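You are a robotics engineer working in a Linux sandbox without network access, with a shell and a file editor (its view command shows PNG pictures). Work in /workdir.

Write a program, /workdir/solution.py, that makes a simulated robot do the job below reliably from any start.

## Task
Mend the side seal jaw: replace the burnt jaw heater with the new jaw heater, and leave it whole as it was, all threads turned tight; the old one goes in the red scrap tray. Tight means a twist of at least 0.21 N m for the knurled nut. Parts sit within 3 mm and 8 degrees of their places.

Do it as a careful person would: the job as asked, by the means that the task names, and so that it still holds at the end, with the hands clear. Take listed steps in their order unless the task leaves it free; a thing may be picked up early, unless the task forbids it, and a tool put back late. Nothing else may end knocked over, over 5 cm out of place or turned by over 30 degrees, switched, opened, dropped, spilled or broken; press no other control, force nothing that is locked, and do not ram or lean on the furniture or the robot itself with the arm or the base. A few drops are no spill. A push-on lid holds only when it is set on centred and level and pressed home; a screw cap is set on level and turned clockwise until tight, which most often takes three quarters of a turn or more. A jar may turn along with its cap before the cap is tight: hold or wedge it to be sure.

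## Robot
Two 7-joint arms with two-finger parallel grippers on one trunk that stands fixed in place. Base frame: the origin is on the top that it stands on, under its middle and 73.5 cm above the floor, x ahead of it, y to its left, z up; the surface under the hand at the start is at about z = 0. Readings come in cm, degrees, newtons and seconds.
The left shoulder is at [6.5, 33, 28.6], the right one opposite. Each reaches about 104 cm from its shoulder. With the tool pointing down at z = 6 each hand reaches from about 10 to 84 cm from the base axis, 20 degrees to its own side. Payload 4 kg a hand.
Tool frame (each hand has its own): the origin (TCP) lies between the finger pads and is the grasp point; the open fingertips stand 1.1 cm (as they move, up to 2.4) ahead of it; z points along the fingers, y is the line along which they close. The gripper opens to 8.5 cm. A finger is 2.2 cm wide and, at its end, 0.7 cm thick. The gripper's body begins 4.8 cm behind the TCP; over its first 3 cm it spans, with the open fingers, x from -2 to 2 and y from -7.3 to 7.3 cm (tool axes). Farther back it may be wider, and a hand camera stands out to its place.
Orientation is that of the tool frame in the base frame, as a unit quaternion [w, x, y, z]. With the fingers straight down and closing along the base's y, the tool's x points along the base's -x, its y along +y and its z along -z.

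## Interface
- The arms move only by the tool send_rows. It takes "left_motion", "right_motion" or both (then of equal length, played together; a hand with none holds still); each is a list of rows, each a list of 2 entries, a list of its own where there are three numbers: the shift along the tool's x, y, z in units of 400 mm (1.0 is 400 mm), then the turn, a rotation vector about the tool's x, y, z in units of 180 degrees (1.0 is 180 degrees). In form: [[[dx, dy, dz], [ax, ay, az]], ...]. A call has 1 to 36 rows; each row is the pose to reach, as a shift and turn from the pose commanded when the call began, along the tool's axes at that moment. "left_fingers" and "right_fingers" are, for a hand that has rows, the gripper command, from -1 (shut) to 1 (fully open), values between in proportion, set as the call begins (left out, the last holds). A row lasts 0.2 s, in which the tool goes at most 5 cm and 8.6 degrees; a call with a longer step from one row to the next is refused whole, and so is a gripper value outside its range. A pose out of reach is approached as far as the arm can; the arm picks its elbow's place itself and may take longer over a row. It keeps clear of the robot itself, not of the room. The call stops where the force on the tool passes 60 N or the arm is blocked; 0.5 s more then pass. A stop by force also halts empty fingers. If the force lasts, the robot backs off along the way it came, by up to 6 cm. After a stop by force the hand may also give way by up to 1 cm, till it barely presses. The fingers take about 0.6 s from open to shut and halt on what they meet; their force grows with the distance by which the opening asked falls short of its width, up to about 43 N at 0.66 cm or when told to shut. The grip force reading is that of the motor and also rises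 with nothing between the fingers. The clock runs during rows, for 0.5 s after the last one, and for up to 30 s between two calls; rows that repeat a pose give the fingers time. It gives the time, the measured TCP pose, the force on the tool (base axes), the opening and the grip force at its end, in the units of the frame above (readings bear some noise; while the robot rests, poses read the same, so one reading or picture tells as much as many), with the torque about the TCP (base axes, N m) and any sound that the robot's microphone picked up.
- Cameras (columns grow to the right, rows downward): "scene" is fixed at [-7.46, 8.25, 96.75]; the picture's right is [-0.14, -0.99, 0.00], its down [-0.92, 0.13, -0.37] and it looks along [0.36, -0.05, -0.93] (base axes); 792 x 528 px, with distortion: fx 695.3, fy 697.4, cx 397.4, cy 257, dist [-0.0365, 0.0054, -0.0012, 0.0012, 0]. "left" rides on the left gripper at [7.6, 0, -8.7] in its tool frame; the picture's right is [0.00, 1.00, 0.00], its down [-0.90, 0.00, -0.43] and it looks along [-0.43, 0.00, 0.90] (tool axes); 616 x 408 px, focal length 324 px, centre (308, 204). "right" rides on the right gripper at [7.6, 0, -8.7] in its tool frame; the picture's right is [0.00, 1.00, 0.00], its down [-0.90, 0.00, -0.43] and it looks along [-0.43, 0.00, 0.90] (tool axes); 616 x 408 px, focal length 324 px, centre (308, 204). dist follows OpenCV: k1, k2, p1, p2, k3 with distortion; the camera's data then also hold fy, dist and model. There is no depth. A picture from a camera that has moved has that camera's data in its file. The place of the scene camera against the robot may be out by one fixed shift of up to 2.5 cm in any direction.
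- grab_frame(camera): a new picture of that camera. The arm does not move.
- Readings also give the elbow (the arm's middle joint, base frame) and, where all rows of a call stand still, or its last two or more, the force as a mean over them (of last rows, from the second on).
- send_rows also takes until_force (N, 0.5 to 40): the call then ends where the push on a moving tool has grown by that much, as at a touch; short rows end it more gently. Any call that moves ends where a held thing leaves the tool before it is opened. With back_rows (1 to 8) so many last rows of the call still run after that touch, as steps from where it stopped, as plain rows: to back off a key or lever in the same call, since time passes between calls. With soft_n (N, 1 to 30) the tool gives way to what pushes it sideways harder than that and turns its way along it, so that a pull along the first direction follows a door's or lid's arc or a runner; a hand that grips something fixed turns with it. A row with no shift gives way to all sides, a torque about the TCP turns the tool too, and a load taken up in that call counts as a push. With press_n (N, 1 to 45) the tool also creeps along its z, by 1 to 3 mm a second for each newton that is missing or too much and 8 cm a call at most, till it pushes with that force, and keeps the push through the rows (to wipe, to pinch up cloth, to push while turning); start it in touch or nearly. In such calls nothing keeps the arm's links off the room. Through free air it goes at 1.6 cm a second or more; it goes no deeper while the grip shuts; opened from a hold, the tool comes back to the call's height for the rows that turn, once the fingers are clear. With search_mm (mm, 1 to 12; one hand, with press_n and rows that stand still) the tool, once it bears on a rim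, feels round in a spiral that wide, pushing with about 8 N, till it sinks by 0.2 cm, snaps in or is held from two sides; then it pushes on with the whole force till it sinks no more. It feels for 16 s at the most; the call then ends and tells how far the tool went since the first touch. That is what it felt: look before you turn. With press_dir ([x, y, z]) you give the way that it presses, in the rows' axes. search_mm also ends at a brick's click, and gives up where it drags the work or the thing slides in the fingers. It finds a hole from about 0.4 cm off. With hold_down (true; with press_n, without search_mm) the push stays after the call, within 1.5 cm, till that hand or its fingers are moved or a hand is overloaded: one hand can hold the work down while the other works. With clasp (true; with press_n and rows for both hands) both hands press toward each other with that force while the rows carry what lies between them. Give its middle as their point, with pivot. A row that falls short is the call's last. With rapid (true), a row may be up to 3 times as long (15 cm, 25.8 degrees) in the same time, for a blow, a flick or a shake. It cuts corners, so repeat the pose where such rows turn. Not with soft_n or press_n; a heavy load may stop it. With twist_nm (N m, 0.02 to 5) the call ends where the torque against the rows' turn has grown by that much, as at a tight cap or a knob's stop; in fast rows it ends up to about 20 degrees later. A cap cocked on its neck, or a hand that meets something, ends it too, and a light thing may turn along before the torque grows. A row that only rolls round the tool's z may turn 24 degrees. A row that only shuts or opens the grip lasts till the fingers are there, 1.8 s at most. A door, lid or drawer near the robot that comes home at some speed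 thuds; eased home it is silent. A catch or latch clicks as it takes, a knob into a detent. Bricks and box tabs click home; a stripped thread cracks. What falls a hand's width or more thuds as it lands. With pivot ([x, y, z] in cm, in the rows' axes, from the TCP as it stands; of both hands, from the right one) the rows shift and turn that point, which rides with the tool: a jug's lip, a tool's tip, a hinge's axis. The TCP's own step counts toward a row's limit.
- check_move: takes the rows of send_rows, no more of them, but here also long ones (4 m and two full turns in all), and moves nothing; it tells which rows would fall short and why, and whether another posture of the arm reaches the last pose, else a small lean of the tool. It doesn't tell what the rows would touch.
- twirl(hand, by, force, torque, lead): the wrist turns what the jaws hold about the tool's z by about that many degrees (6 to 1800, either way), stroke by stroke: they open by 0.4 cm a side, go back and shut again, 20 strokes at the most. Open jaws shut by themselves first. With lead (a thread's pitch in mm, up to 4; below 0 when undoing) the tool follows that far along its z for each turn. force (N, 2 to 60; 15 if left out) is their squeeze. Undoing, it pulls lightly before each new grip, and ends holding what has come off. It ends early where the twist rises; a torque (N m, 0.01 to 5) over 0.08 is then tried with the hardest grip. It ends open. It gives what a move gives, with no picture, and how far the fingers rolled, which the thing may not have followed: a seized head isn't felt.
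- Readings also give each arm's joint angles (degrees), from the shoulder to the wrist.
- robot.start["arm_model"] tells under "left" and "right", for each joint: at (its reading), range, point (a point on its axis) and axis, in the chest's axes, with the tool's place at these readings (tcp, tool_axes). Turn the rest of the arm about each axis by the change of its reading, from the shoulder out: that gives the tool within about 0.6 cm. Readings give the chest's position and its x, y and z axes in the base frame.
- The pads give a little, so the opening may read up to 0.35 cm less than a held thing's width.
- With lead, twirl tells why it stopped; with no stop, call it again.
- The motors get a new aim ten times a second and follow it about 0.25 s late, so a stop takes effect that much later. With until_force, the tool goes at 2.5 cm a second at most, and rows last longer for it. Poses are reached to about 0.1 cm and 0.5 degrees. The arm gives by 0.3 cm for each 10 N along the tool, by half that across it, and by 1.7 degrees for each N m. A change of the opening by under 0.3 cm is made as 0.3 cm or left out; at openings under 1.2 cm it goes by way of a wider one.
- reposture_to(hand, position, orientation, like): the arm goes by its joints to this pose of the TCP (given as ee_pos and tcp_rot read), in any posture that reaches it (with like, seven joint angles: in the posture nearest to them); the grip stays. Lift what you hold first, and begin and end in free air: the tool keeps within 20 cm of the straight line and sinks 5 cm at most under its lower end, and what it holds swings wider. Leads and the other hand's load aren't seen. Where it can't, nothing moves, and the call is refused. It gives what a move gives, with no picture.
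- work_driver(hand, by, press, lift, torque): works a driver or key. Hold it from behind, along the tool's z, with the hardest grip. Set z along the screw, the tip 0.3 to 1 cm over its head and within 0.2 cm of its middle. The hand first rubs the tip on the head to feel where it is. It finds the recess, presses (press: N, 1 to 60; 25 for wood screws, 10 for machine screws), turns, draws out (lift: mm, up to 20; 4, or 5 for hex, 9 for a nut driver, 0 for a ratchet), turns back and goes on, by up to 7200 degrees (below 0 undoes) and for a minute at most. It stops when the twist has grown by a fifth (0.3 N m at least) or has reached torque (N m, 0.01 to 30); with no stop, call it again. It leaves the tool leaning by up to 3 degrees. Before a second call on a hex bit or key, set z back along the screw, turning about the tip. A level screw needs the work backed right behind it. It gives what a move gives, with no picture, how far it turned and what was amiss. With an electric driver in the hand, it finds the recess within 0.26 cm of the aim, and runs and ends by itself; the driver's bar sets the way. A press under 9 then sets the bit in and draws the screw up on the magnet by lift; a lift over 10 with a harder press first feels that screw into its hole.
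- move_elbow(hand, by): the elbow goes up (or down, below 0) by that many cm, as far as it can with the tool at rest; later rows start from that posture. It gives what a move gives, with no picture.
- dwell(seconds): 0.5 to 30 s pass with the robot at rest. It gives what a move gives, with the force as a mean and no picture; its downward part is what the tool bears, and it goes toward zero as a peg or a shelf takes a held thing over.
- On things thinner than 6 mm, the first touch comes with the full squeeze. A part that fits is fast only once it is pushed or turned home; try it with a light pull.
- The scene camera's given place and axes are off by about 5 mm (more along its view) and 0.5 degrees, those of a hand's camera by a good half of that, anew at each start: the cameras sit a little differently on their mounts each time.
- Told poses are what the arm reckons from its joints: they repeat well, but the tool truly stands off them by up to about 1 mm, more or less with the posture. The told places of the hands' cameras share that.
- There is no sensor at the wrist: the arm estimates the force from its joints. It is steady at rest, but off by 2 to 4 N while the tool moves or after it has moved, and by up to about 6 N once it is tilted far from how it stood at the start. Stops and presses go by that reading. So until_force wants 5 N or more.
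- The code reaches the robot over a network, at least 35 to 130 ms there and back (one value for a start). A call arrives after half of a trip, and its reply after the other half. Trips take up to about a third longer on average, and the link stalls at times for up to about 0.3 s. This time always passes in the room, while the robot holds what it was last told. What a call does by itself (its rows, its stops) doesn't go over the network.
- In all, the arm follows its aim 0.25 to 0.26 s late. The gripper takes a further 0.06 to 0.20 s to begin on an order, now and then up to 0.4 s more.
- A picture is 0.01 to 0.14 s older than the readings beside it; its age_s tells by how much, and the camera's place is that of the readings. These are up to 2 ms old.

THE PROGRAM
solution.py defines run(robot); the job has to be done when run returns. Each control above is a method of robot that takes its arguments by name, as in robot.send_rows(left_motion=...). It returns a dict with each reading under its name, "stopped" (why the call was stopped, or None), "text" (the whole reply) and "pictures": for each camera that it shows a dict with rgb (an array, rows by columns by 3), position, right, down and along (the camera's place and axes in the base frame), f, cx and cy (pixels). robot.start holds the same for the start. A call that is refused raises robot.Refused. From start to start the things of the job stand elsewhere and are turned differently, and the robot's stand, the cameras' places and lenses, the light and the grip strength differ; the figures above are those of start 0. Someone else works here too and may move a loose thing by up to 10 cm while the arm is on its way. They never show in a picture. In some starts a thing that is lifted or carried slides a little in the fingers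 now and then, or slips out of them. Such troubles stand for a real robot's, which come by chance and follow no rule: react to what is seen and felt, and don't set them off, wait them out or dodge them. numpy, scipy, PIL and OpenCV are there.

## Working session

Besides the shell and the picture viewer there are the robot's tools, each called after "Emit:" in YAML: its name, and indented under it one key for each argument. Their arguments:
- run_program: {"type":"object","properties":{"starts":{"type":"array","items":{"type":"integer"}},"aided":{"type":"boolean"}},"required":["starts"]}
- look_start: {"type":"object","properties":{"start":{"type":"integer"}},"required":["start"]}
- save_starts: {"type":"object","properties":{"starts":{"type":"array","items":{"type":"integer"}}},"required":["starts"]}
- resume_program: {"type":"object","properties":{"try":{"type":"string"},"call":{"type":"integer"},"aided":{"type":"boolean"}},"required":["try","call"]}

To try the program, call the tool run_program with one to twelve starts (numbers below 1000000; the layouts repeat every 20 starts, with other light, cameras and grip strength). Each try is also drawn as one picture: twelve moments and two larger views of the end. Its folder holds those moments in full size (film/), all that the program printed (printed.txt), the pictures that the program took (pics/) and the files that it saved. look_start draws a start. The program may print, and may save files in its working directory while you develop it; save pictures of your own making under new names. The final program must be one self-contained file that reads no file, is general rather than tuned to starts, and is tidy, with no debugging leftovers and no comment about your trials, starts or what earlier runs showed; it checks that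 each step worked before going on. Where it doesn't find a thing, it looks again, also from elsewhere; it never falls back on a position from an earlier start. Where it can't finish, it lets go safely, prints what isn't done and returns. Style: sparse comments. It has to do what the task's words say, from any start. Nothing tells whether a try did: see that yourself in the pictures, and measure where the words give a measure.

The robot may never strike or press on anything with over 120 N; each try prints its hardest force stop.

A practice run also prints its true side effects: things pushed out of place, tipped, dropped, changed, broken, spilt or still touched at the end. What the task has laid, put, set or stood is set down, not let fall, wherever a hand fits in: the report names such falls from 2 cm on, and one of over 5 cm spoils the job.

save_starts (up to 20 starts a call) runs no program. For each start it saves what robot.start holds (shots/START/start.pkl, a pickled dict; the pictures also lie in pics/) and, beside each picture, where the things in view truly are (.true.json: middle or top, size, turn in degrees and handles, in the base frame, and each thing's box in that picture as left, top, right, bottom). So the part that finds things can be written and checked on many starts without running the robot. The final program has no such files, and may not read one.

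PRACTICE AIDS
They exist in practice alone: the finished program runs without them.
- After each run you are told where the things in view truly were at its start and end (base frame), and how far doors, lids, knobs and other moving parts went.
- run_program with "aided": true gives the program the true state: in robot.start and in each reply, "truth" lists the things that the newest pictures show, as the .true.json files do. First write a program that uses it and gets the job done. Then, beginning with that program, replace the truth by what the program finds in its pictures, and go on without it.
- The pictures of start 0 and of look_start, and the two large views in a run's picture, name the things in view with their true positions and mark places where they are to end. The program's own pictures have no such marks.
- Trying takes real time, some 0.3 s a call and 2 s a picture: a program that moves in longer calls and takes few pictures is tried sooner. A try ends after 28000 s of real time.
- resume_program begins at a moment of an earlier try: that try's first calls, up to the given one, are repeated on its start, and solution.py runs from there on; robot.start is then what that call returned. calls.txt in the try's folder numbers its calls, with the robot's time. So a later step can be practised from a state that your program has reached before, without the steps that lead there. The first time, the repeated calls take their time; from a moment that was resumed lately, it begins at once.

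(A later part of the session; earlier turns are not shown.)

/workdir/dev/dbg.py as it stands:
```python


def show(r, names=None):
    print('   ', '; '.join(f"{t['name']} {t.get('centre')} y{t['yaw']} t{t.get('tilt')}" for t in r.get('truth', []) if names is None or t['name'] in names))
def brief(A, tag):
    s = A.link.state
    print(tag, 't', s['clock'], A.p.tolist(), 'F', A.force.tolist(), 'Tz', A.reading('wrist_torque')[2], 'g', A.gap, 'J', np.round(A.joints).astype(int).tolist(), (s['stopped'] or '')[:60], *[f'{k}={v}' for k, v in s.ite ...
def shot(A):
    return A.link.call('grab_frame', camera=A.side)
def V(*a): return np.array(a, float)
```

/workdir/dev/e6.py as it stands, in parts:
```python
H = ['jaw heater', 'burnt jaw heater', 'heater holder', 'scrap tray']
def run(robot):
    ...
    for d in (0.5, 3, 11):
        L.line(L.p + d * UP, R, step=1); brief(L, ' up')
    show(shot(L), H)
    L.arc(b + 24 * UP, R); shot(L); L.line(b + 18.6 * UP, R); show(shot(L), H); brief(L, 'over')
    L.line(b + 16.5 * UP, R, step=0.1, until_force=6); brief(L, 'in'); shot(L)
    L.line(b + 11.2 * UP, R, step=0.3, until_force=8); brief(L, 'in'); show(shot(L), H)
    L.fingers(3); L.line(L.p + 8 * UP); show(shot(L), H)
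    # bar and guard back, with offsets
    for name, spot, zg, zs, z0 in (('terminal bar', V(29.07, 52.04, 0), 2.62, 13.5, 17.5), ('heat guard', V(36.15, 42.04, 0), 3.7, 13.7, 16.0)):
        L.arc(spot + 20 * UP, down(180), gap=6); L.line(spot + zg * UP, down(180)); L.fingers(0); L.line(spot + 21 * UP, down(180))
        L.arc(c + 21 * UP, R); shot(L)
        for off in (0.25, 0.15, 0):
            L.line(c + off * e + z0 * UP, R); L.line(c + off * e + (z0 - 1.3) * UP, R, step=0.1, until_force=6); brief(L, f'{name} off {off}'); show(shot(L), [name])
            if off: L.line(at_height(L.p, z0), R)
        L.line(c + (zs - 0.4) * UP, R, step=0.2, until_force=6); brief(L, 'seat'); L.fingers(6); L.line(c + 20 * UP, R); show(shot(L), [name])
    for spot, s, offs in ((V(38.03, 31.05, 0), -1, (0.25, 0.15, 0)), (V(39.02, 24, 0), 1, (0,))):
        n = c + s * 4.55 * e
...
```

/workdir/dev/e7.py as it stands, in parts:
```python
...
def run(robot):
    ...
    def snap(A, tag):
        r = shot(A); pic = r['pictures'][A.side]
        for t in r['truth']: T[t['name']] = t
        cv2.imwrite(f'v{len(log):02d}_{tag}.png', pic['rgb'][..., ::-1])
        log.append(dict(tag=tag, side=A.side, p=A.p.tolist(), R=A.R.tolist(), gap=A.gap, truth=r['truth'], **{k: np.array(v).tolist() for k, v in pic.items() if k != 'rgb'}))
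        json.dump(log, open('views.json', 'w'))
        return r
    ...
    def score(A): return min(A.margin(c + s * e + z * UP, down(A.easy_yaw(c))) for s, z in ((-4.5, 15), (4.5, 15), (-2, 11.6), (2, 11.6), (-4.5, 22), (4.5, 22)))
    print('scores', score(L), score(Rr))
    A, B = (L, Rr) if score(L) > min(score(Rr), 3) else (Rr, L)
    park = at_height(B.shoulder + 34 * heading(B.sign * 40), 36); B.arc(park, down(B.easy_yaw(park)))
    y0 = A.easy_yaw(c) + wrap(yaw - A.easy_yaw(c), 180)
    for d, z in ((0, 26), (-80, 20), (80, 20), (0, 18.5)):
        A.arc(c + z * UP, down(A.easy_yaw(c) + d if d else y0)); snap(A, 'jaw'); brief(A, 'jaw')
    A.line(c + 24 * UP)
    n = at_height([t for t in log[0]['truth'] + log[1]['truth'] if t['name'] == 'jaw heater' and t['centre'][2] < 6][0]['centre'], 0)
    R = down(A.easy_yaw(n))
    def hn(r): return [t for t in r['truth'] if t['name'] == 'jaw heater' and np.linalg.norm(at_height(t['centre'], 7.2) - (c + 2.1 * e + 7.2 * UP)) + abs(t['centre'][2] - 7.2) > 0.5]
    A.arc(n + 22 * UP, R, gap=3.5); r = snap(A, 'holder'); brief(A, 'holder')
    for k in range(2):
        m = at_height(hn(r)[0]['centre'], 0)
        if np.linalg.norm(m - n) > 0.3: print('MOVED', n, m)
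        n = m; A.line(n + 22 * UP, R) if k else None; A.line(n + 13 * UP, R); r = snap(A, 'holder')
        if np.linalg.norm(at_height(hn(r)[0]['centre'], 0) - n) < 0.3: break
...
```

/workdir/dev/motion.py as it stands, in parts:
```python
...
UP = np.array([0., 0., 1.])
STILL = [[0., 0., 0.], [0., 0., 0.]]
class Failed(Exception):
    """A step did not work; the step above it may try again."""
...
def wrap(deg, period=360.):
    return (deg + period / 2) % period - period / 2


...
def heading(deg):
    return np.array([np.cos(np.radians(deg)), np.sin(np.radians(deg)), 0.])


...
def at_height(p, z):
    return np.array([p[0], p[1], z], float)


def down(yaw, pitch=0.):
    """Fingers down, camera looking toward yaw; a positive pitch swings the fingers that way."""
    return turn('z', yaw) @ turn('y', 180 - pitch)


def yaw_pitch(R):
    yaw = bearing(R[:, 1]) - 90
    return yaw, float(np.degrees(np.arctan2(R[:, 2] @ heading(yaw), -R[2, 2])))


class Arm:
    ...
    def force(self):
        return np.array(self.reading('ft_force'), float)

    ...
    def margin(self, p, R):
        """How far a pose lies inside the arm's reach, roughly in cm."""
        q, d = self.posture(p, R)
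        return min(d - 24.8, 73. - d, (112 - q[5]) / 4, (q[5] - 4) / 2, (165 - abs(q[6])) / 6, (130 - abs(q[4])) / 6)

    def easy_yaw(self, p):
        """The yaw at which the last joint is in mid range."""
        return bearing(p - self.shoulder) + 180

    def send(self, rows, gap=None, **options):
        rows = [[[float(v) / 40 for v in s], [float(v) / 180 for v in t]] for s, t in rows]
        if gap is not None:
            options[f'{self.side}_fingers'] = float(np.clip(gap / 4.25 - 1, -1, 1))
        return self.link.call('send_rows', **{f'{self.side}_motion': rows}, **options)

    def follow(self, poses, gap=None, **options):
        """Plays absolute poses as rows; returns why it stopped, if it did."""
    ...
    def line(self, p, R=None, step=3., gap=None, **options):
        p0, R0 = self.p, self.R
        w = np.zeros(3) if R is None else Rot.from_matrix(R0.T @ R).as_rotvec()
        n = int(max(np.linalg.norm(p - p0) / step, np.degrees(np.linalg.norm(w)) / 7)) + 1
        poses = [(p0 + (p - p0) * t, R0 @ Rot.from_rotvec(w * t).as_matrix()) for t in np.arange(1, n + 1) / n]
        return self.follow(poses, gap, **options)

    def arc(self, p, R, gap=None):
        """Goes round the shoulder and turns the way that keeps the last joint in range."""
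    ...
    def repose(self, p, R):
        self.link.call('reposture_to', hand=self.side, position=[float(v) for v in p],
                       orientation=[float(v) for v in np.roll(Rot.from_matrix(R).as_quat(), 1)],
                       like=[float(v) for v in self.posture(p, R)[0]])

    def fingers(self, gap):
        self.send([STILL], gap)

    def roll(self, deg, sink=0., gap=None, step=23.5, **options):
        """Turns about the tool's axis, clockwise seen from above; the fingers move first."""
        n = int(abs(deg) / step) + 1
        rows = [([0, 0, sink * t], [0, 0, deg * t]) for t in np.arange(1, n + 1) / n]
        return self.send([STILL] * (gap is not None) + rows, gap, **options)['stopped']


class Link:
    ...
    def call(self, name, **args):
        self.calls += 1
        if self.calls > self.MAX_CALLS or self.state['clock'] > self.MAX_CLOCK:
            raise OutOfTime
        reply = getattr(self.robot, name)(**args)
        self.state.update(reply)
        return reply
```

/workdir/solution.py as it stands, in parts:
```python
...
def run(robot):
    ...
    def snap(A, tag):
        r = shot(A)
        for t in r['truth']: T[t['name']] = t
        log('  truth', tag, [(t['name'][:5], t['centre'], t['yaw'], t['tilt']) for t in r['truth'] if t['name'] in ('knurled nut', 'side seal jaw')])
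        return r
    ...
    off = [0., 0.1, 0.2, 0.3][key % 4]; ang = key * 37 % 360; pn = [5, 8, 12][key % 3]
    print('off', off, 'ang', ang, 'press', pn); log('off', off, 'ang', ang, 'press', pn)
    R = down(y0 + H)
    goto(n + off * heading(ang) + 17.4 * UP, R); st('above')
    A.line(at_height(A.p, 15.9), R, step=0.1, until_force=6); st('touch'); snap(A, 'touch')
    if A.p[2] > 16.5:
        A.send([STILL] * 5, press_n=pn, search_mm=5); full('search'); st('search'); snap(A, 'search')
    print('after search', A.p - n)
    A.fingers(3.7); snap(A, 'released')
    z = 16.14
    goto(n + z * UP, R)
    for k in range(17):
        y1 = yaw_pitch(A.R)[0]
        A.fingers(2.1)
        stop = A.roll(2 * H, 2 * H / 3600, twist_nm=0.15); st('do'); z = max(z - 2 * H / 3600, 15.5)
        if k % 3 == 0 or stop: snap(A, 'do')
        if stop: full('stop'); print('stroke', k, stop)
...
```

View /workdir/pics/m1.png

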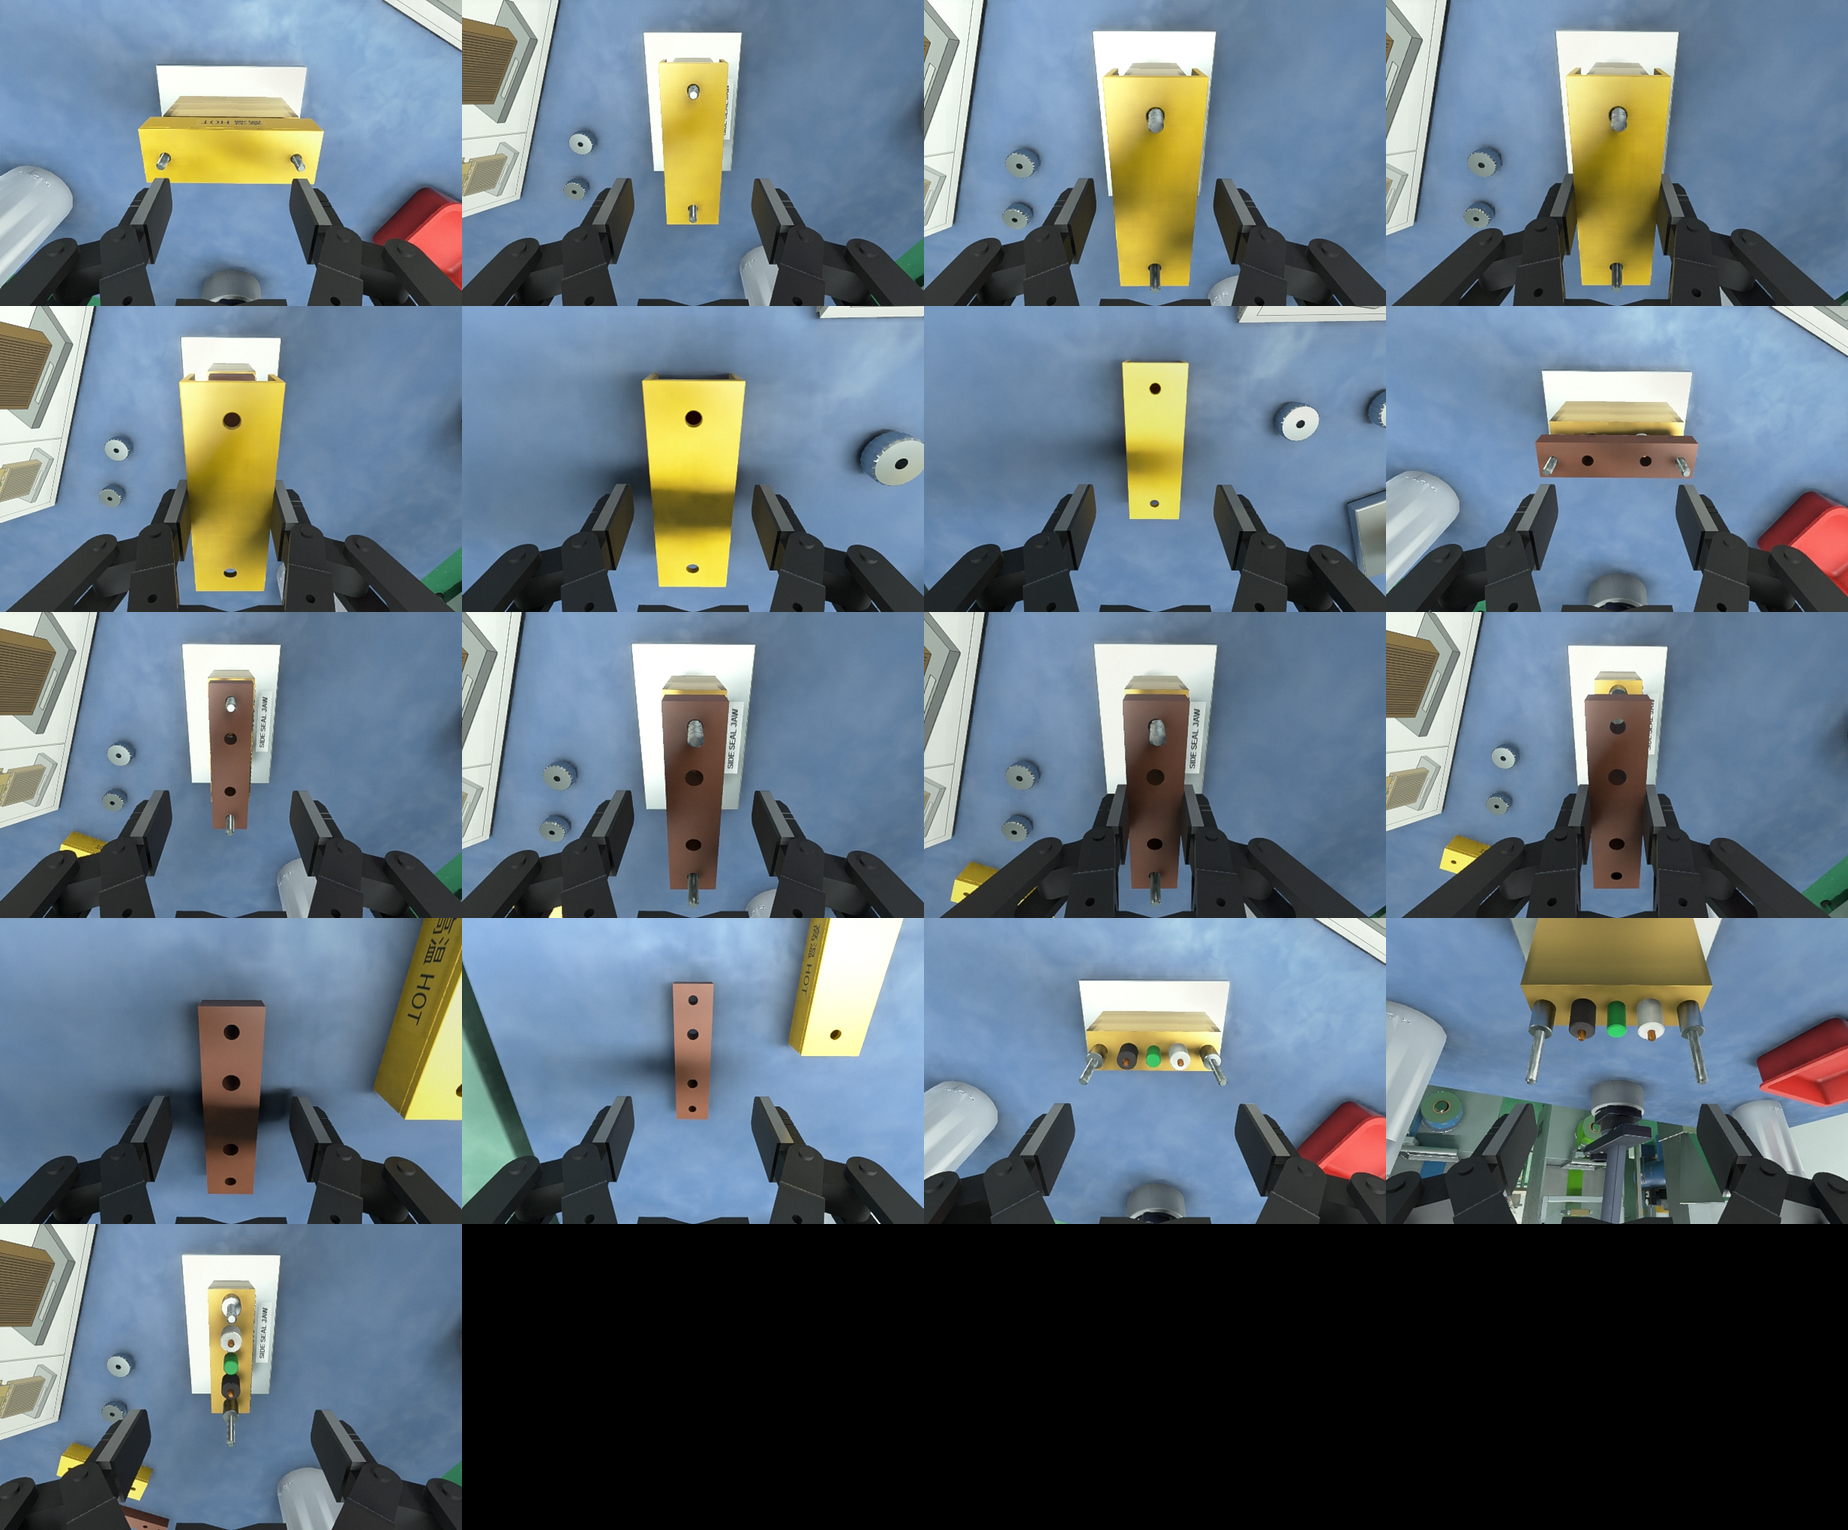

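View /workdir/pics/m2.png

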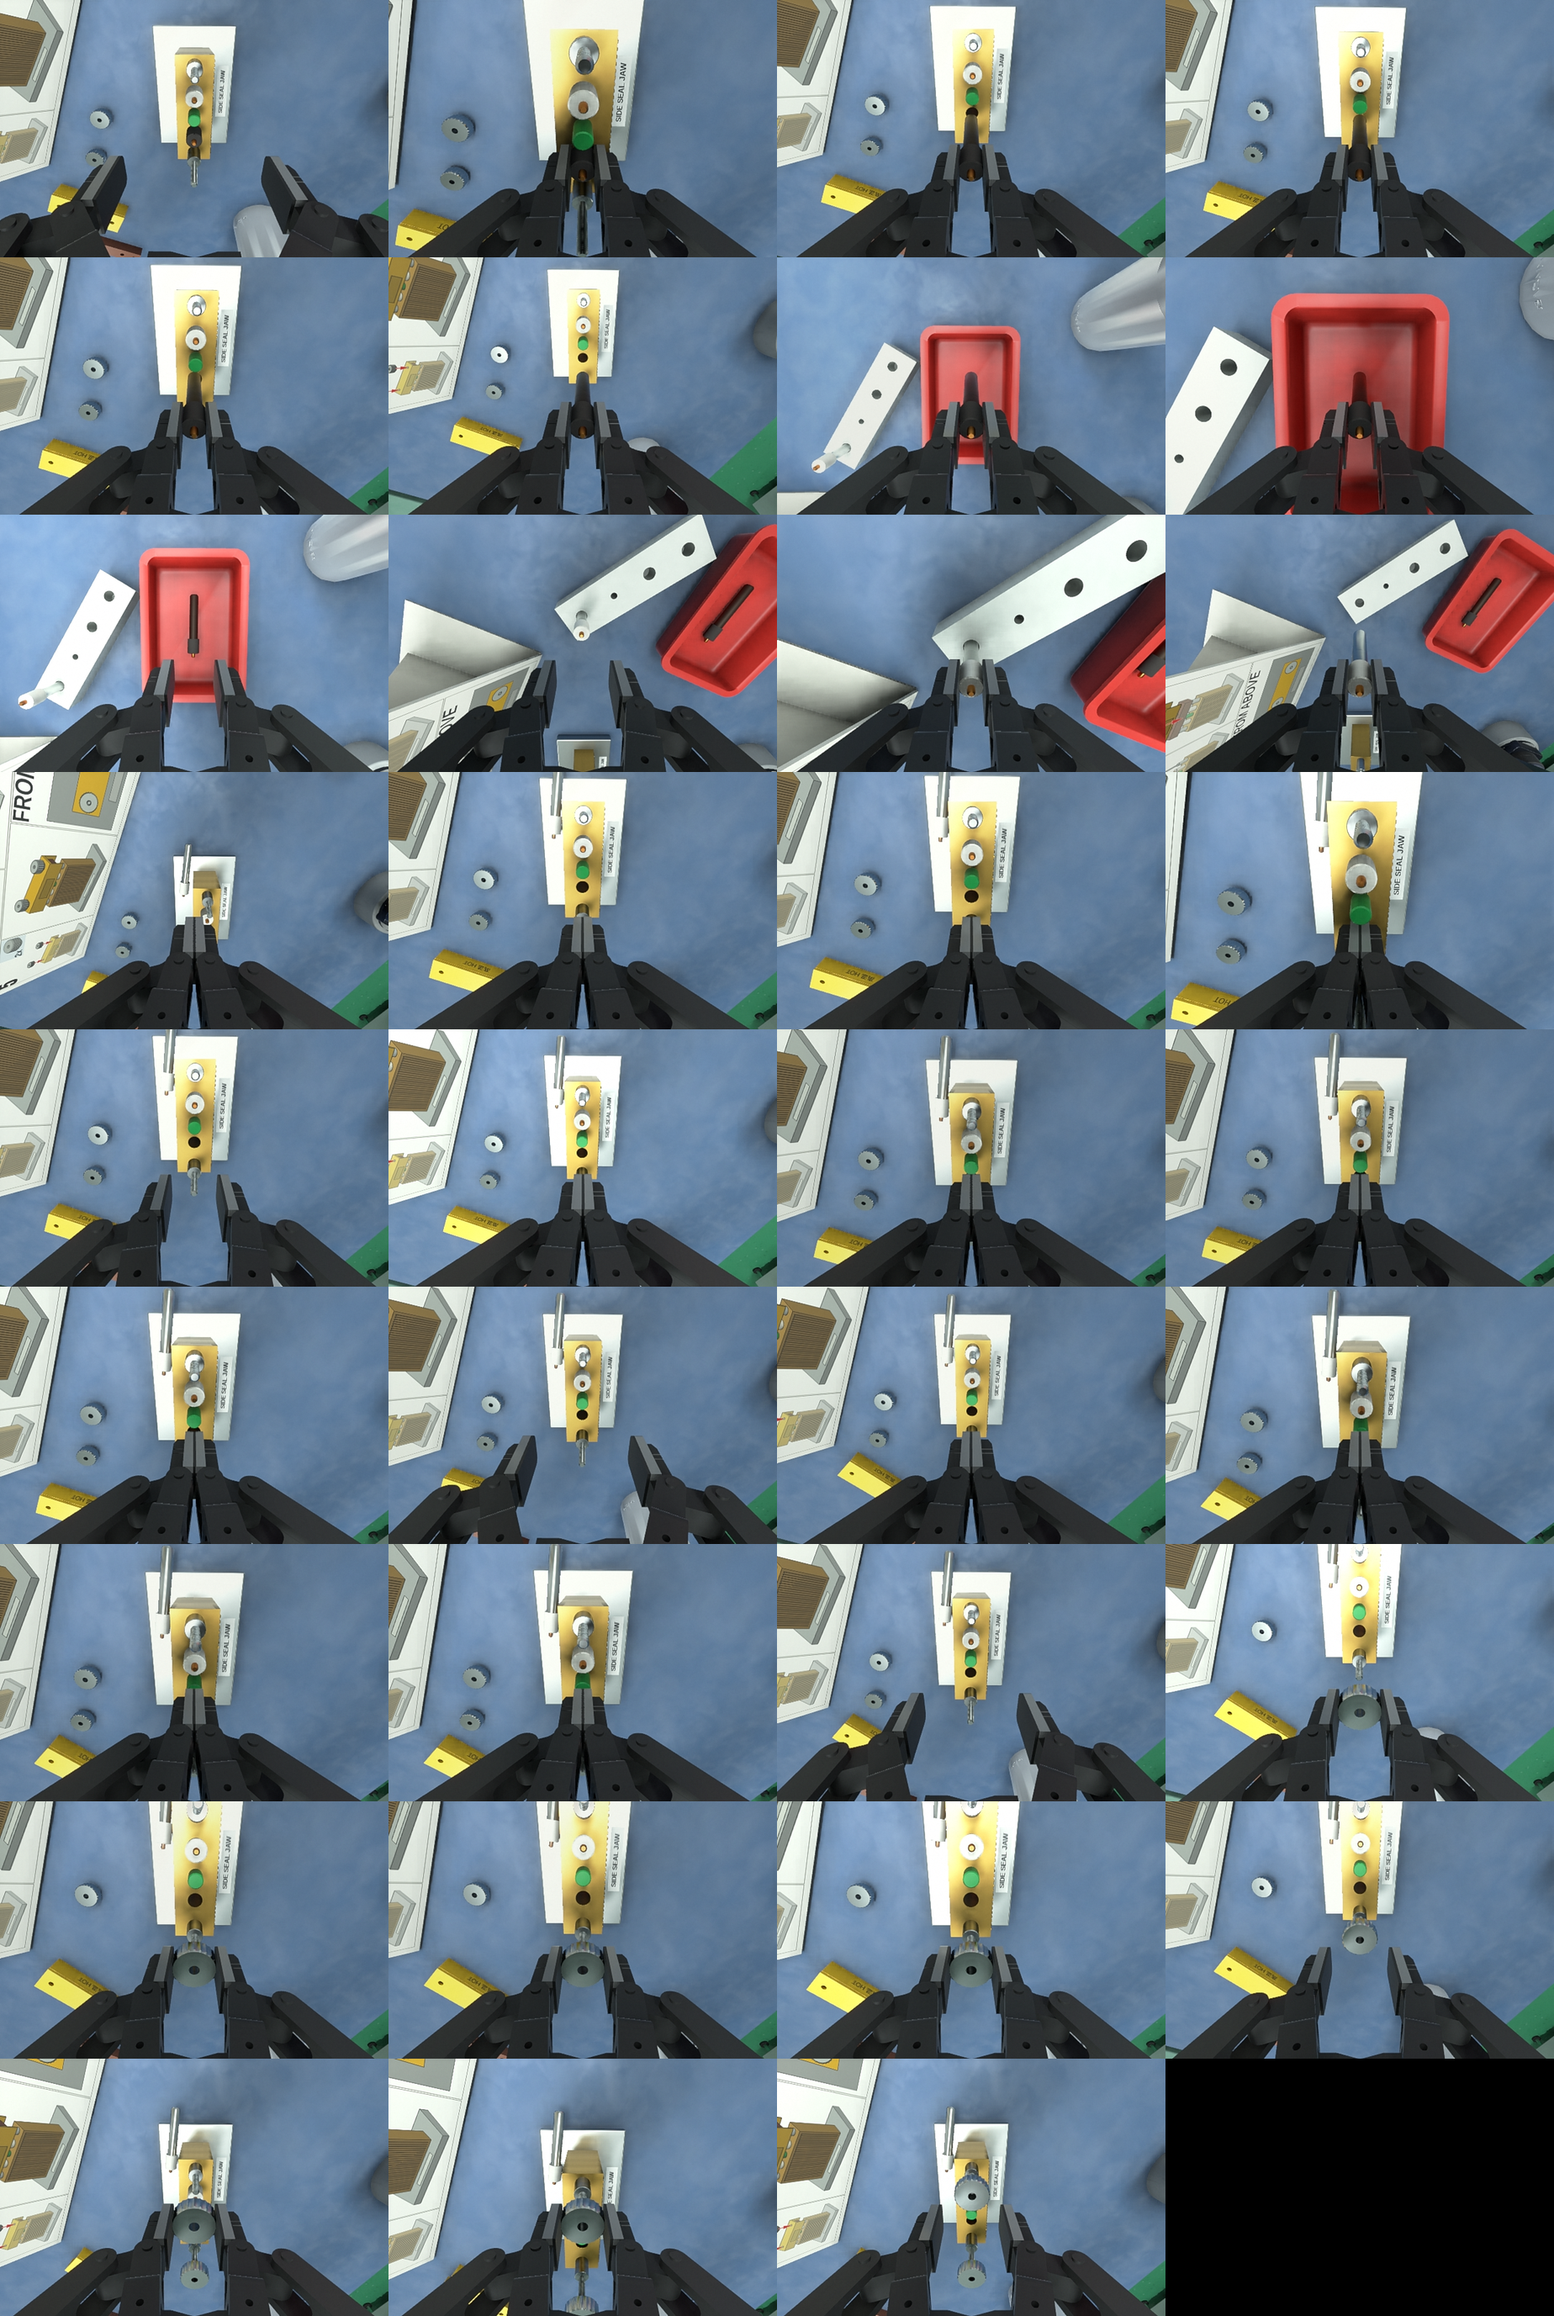

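```bash
cd /workdir; cat > dev/e9.py <<'EOF'
import json, traceback
class Lost(Failed): pass
def seg_dist(p, c, yaw, hl, hw=0.):
    e = heading(yaw)[:2]; d = np.asarray(p)[..., :2] - np.asarray(c)[:2]
    u, v = np.abs(d @ e) - hl, np.abs(d @ np.array([-e[1], e[0]])) - hw
    return np.hypot(np.maximum(u, 0), np.maximum(v, 0))
def run(robot):
    Link.MAX_CLOCK = 1100; Link.MAX_CALLS = 1000
    link = Link(robot); L = Arm(link, 'left'); Rr = Arm(link, 'right')
    T = {}; logf = open('log.txt', 'w'); views = []
    rng = np.random.default_rng(int(L.p[0] * 1000))
    def log(*a): print(*a, file=logf, flush=True)
    def both(*a): log(*a); print(*a)
    def st(tag):
        s = link.state
        log(tag, 'c', link.calls, 't', s['clock'], A.p.tolist(), 'F', A.force.tolist(), 'g', A.gap, 'J', np.round(A.joints).astype(int).tolist(), (s['stopped'] or '')[:110], s.pop('heard', ''))
    def snap(A, tag):
        r = shot(A); pic = r['pictures'][A.side]
        for t in r['truth']: T[t['name']] = t
        views.append(dict(tag=tag, call=link.calls, side=A.side, p=A.p.tolist(), R=A.R.tolist(), gap=A.gap, truth=r['truth'], **{k: np.array(v).tolist() for k, v in pic.items() if k != 'rgb'}))
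        json.dump(views, open('views.json', 'w'))
        return r['truth']
    def near(tr, name, p):
        c = [t for t in tr if t['name'] == name]
        return min(c, key=lambda t: np.linalg.norm(np.array(t['centre']) - p)) if c else None
    for A, p in ((Rr, V(45, -18, 38)), (L, V(42, 20, 38))):
        A.line(at_height(A.p, max(A.p[2], 37)))
        A.repose(p, down(180))
    tr = snap(Rr, 'survey') + snap(L, 'survey') + robot.start['truth']
    for t in robot.start['truth']: T.setdefault(t['name'], t)
    J = {}
    def jaw_update():
        t = T['side seal jaw']; c = at_height(t['centre'], 0)
        if J and np.linalg.norm(c - J['c']) > 0.6: both('JAW MOVED', J['c'], c)
        J['c'], J['yaw'] = c, t['yaw']; J['e'] = heading(t['yaw'])
    jaw_update(); c, e = J['c'], J['e']
    new = at_height([t for t in tr if t['name'] == 'jaw heater' and t['centre'][2] < 6][0]['centre'], 5)
    def score(A): return min(A.margin(c + s * e + z * UP, down(A.easy_yaw(c))) for s, z in ((-4.5, 15), (4.5, 15), (-2, 11.6), (2, 11.6), (-4.5, 22), (4.5, 22)))
    A, B = (L, Rr) if score(L) > min(score(Rr), 3) else (Rr, L)
    park = at_height(B.shoulder + 34 * heading(B.sign * 40), 36); B.arc(park, down(B.easy_yaw(park)))
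    def along(p, yaw): return A.easy_yaw(p) + wrap(yaw - A.easy_yaw(p), 180)
    def check(stop):
        if stop and 'left the tool' in stop: raise Lost(stop)
        if stop: st('STOP'); raise Failed(stop)
    def settle(p, R):
        for k in range(2):
            if np.linalg.norm(A.p - p) > 0.06 or Rot.from_matrix(R.T @ A.R).magnitude() > 0.005: check(A.line(p, R))
    def glide(p, R, gap=None):
        p0 = A.p; yaw0, pitch0 = yaw_pitch(A.R); yaw1, pitch1 = yaw_pitch(R)
        a, b = wrap(yaw0 - A.easy_yaw(p0)), wrap(yaw1 - A.easy_yaw(p))
        n = int(max(np.linalg.norm(p - p0) / 3, (abs(b - a) + abs(wrap(A.easy_yaw(p) - A.easy_yaw(p0))) * 1.5 + abs(pitch1 - pitch0)) / 7.5)) + 1
        r0, r1 = (np.linalg.norm((q - A.shoulder)[:2]) for q in (p0, p))
        poses = []
        for t in np.arange(1, n + 1) / n:
            q = p0 + (p - p0) * t; v = at_height(q - A.shoulder, 0); r = np.linalg.norm(v)
            q = q + v / r * max(0, min(r0, r1, 28) - r)
            poses.append((q, down(A.easy_yaw(q) + a + (b - a) * t, pitch0 + (pitch1 - pitch0) * t)))
        check(A.follow(poses, gap))
    def travel(p, R, clear=19.5, gap=None):
        if np.linalg.norm((p - A.p)[:2]) > 1 or Rot.from_matrix(R.T @ A.R).magnitude() > 0.2:
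            if A.p[2] < clear - 0.3: check(A.line(at_height(A.p, clear), step=2))
            glide(at_height(p, max(p[2], clear)), R, gap)
        check(A.line(p, R, step=2, gap=gap)); settle(p, R)
    def look_jaw(tag, side=0., z=20., clear=19.5, gap=None):
        for k in range(3):
            c = J['c']; R = down(along(c, J['yaw']))
            travel(c + side * R[:, 1] + z * UP, R, clear, gap); tr = snap(A, tag); jaw_update()
            if np.linalg.norm(J['c'] - c) < 1: return tr
    for d, z in ((-70, 21), (70, 21), (0, 28)):
        travel(c + z * UP, down(A.easy_yaw(c) + d)); snap(A, 'calib')
    parked = []
    def spot(hl):
        g = np.stack(np.meshgrid(np.arange(12, 60.), np.arange(-38, 55.), indexing='ij'), -1).reshape(-1, 2)
        best = None
        for q in g:
            p = at_height(q, 2.6); yaw = A.easy_yaw(p)
            if A.margin(p, down(yaw)) < 3 or A.margin(at_height(p, 20), down(yaw)) < 2 or np.linalg.norm((p - A.shoulder)[:2]) < 28: continue
            pts = np.array([p + s * hl * heading(yaw) for s in (-1, 0, 1)])
            tray, hol, lf = T['scrap tray'], T['heater holder'], T['leaflet']
            room = min(seg_dist(p, J['c'], J['yaw'], 5) - 14, seg_dist(pts, J['c'], J['yaw'], 8, 5).min() - 4, seg_dist(p, lf['centre'], lf['yaw'], 21, 9.7) - 10, seg_dist(pts, lf['centre'], lf['yaw'], 21, 9.7).min() - 4,
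                       seg_dist(pts, tray['centre'], tray['yaw'], 8.5, 5.8).min() - 6, seg_dist(pts, hol['centre'], hol['yaw'], 9, 2.5).min() - 6, np.linalg.norm((p - new)[:2]) - 11,
                       np.hypot(*q) - 18, np.linalg.norm((p - B.shoulder)[:2]) - 20, *[seg_dist(pts, pc, py, ph).min() - 7 for pc, py, ph in parked])
            s = min(room, 0) * 10 - np.linalg.norm((p - J['c'])[:2])
            if best is None or s > best[0]: best = (s, p, yaw, room)
        log('spot', best); parked.append((best[1], best[2], hl)); return at_height(best[1], 0), best[2]
    KIND = {'knurled nut': dict(grip=1.8, half=0.8, hl=0, open=4.6, seat=13.7, ride=1.5), 'heat guard': dict(grip=2.15, half=1.4, hl=5, open=6.4, seat=11.5, ride=1.8),
            'terminal bar': dict(grip=1.75, half=0.8, hl=5, open=5, seat=11.8, ride=3.4)}
    def in_hand(name, tag):
        t = near(snap(A, tag), name, A.p - 3 * UP)
        rel = A.R.T @ (t['centre'] - A.p) if t else None
        log('  in hand', tag, name, None if t is None else (np.round(rel, 2).tolist(), t['tilt'], round(wrap(t['yaw'] - yaw_pitch(A.R)[0], 180), 1)))
        if A.gap < 1: raise Lost('empty')
        return rel, t
    def set_down(name, p, yaw):
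        K = KIND[name]; travel(p + 12 * UP, down(yaw)); rel, t = in_hand(name, 'held:' + name)
        z = rel[2] + K['half']; check(A.line(p + (z + 0.5) * UP, step=2))
        stop = A.line(p + (max(z, 2.75) - 0.3) * UP, step=0.1, until_force=6); st('set down')
        A.fingers(K['open']); A.line(p + 10 * UP, step=2); t = near(snap(A, 'table:' + name), name, p); log('  parked', t['centre'], t['tilt'])
        return np.array(t['centre']), t['yaw']
    def pick(name, p, yaw):
        K = KIND[name]
        for k in range(3):
            R = down(along(p, yaw) if K['hl'] else A.easy_yaw(p))
            travel(at_height(p, 10), R, gap=K['open']); t = near(snap(A, 'table:' + name), name, p)
            if t is None or np.linalg.norm(t['centre'] - p) > 5:
                travel(at_height(p, 26), R); t = near(snap(A, 'find:' + name), name, p)
            d = np.linalg.norm(t['centre'] - p); p, yaw = np.array(t['centre']), t['yaw']
            if d < 0.5: break
            both('MOVED', name, d, t)
        if t['tilt'] > 10 or p[2] > 2: raise Failed(f'awkward {t}')
        R = down(along(p, yaw) if K['hl'] else A.easy_yaw(p))
        travel(at_height(p, max(p[2] + K['grip'], 2.6)), R); A.fingers(0); st('picked')
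        check(A.line(A.p + 2 * UP, step=1))
    def lost(name, why):
        st('LOST'); p = A.p; A.line(at_height(p, 28), gap=8.5); A.link.call('dwell', seconds=1); t = near(snap(A, 'lost:' + name), name, at_height(p, 1))
        both('LOST', name, 'at', p, 't', link.state['clock'], '->', t and (t['centre'], t['yaw'], t['tilt']), str(why)[:40])
        if t is None: raise Failed('not found')
        return np.array(t['centre']), t['yaw']
    def stow(name):
        K = KIND[name]; p, yaw = spot(K['hl'])
        try:
            check(A.line(at_height(A.p, A.p[2] + 4), step=0.7)); in_hand(name, 'held:' + name)
            return set_down(name, p, yaw)
        except Lost as why:
            return lost(name, why)
    def strokes(n, deg, axis, z0, z1, gap):
        for k in range(n):
            A.roll(deg, (z0 - z1) / n, gap=gap)
            if k in (0, n - 1): st('stroke')
            A.roll(-deg, gap=3.8)
        st('strokes done')
    def unscrew(end):
        look_jaw('jaw', gap=5); n = J['c'] + 4.55 * end * J['e']; R = down(A.easy_yaw(n) - 75)
        travel(n + 15.5 * UP, R, clear=18, gap=3.8)
        strokes(15, -150, n, 15.5, 16.1, 2.1)
        for k in range(3):
            A.roll(-75, gap=2.1); A.fingers(0)
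            stop = A.line(A.p + 1 * UP, step=0.25, until_force=8); st('pull')
            if not stop: return stow('knurled nut')
            both('still on'); A.line(at_height(A.p, 16.1)); A.roll(75, gap=3.8); strokes(2, -150, n, 16.1, 16.1, 2.1)
        raise Failed('nut stuck')
    def take_off(name):
        K = KIND[name]; look_jaw('jaw', gap=K['open']); R = down(along(J['c'], J['yaw']))
        travel(J['c'] + (K['seat'] + K['grip']) * UP, R); A.fingers(0); st('gripped')
        return stow(name)
    def insert(p, R, z_touch, z_seat, name):
        off = rng.normal(0, 0.1, 3) * [1, 1, 0]; p = p + off
        travel(at_height(p, z_touch + 0.6), R, clear=z_touch + 0.6); snap(A, 'over:' + name)
        stop = A.line(at_height(p, z_touch - 0.7), R, step=0.15, until_force=6); st('touch')
        how = 'straight'
        if stop:
            A.send([STILL] * 5, press_n=8, search_mm=5); st('search'); how = 'search'
        if A.p[2] < z_touch - 0.3:
            if A.p[2] > z_seat + 0.8: A.line(at_height(A.p, z_seat + 0.5), step=0.4, until_force=8); st('slide')
            A.line(at_height(A.p, z_seat - 0.4), step=0.1, until_force=8); st('seat')
        both('insert', name, np.round(off[:2], 2), how, 'left', round(A.p[2] - z_seat, 2), 'shift', np.round((A.p - p + off)[:2], 2))
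        snap(A, 'seated:' + name)
        return A.p[2] - z_seat < 0.35
    def put_on(name, p, yaw, end=0):
        K = KIND[name]
        for k in range(4):
            try:
                pick(name, p, yaw)
                look_jaw('jaw+' + name, side=5, z=22); rel, t = in_hand(name, 'held:' + name); rel[1] = 0
                n = J['c'] + 4.55 * end * J['e']
                R = down(along(n, J['yaw']) if K['hl'] else A.easy_yaw(n) + 72)
                seat = K['seat'] + (0.6 if end else 0) + rel[2]
                for j in range(3):
                    if insert(n - at_height(R @ rel, 0), R, K['seat'] + K['ride'] + rel[2], seat, name): break
                    A.line(at_height(A.p, K['seat'] + K['ride'] + rel[2] + 0.6), step=0.5)
                else: raise Failed('insert')
                A.fingers(3.8 if end else K['open']); return n, R
            except Lost as why:
                p, yaw = lost(name, why)
        raise Failed('put on')
    try:
        nuts = [unscrew(end) for end in (1, -1)]
        guard = take_off('heat guard'); bar = take_off('terminal bar')
        look_jaw('bare', gap=5); side = np.sign((np.array(T['burnt jaw heater']['centre']) - J['c']) @ J['e'])
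        b = J['c'] + 2.1 * side * J['e']; R = down(along(b, J['yaw']))
        travel(b + 11.6 * UP, R, gap=3.5); A.fingers(0); st('burnt')
        try:
            check(A.line(b + 19 * UP, step=1)); in_hand('burnt jaw heater', 'held:burnt')
            tray = T['scrap tray']; tc = at_height(tray['centre'], 0); yaw = along(tc, tray['yaw'])
            travel(tc + 24.5 * UP, down(yaw), clear=24.5); rel, t = in_hand('burnt jaw heater', 'tray'); tray = T['scrap tray']
            if np.linalg.norm(at_height(tray['centre'], 0) - tc) > 0.5: both('TRAY MOVED', tc, tray)
            tc = at_height(tray['centre'], 0); yaw = along(tc, tray['yaw'])
            def pose(pitch):
                R = down(yaw, pitch); tip = tc + 3.8 * np.sign(pitch) * heading(yaw) + 0.7 * UP
                return tip - (rel[2] + 4.3) * R[:, 2], R
            pitch = max((30, -30), key=lambda v: A.margin(*pose(v))); p, R = pose(pitch); log('pitch', pitch, A.margin(p, R))
            glide(p + 8 * UP, R); check(A.line(p + 0.8 * UP, R, step=1.5)); A.line(p - 0.8 * UP, R, step=0.15, until_force=6); st('tray touch')
            A.fingers(3.6); st('released'); A.line(A.p + 10 * UP, step=1.5); glide(tc + 20 * UP, down(yaw), gap=6); snap(A, 'tray done'); log(T['burnt jaw heater'])
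        except Lost as why:
            lost('burnt jaw heater', why)
        for k in range(3):
            R = down(A.easy_yaw(new)); travel(at_height(new, 20), R, gap=4.5); t = near(snap(A, 'holder'), 'jaw heater', new); d = np.linalg.norm(t['centre'] - new); new = np.array(t['centre'])
            if d < 0.5: break
            both('MOVED heater', d, t)
        travel(at_height(new, 13), R); snap(A, 'holder'); travel(at_height(new, 9.4), R); A.fingers(0); st('new')
        try:
            check(A.line(A.p + 4 * UP, step=1)); in_hand('jaw heater', 'held:heater')
            look_jaw('jaw+heater', side=4, z=24.5, clear=24.5); rel, t = in_hand('jaw heater', 'held:heater'); rel[1] = 0
            b = J['c'] + 2.1 * side * J['e']; R = down(along(b, J['yaw'])); glide(b + 24.5 * UP, R)
            for j in range(3):
                if insert(b - at_height(R @ rel, 0), R, 9 + 4.3 + rel[2], 7.2 + rel[2], 'heater'): break
                A.line(at_height(A.p, 14 + rel[2]), step=0.5)
            else: raise Failed('heater insert')
            A.fingers(3.5)
        except Lost as why:
            lost('jaw heater', why)
        look_jaw('bare', gap=5)
        put_on('terminal bar', *bar); look_jaw('jaw'); put_on('heat guard', *guard); look_jaw('jaw')
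        for end, nut in zip((1, -1), nuts):
            n, R = put_on('knurled nut', *nut, end=end)
            A.line(at_height(A.p, 20), step=2); snap(A, 'nut loose'); jaw_update(); n = J['c'] + 4.55 * end * J['e']
            travel(n + 16.1 * UP, R)
            strokes(15, 142, n, 16.1, 15.5, 2.5)
            for k in range(4):
                r = link.call('twirl', hand=A.side, by=140, force=25, torque=0.4, lead=1); st('twirl'); log('  rolled', r.get('fingers rolled'), r.get('strokes'))
                if r['stopped'] and 'rose' in r['stopped']: break
                travel(n + 15.5 * UP, R, clear=0)
            both('tight' if r['stopped'] else 'NOT TIGHT', k, r['stopped'])
            look_jaw('jaw', gap=6)
        A.line(A.p + 12 * UP); print('DONE')
    except (Failed, OutOfTime) as why:
        both('FAILED', repr(why)); log(traceback.format_exc())
EOF
cat dev/motion.py dev/dbg.py dev/e9.py > solution.py; python3 -c "import ast;ast.parse(open('solution.py').read())"
```

```text
(no output)
```

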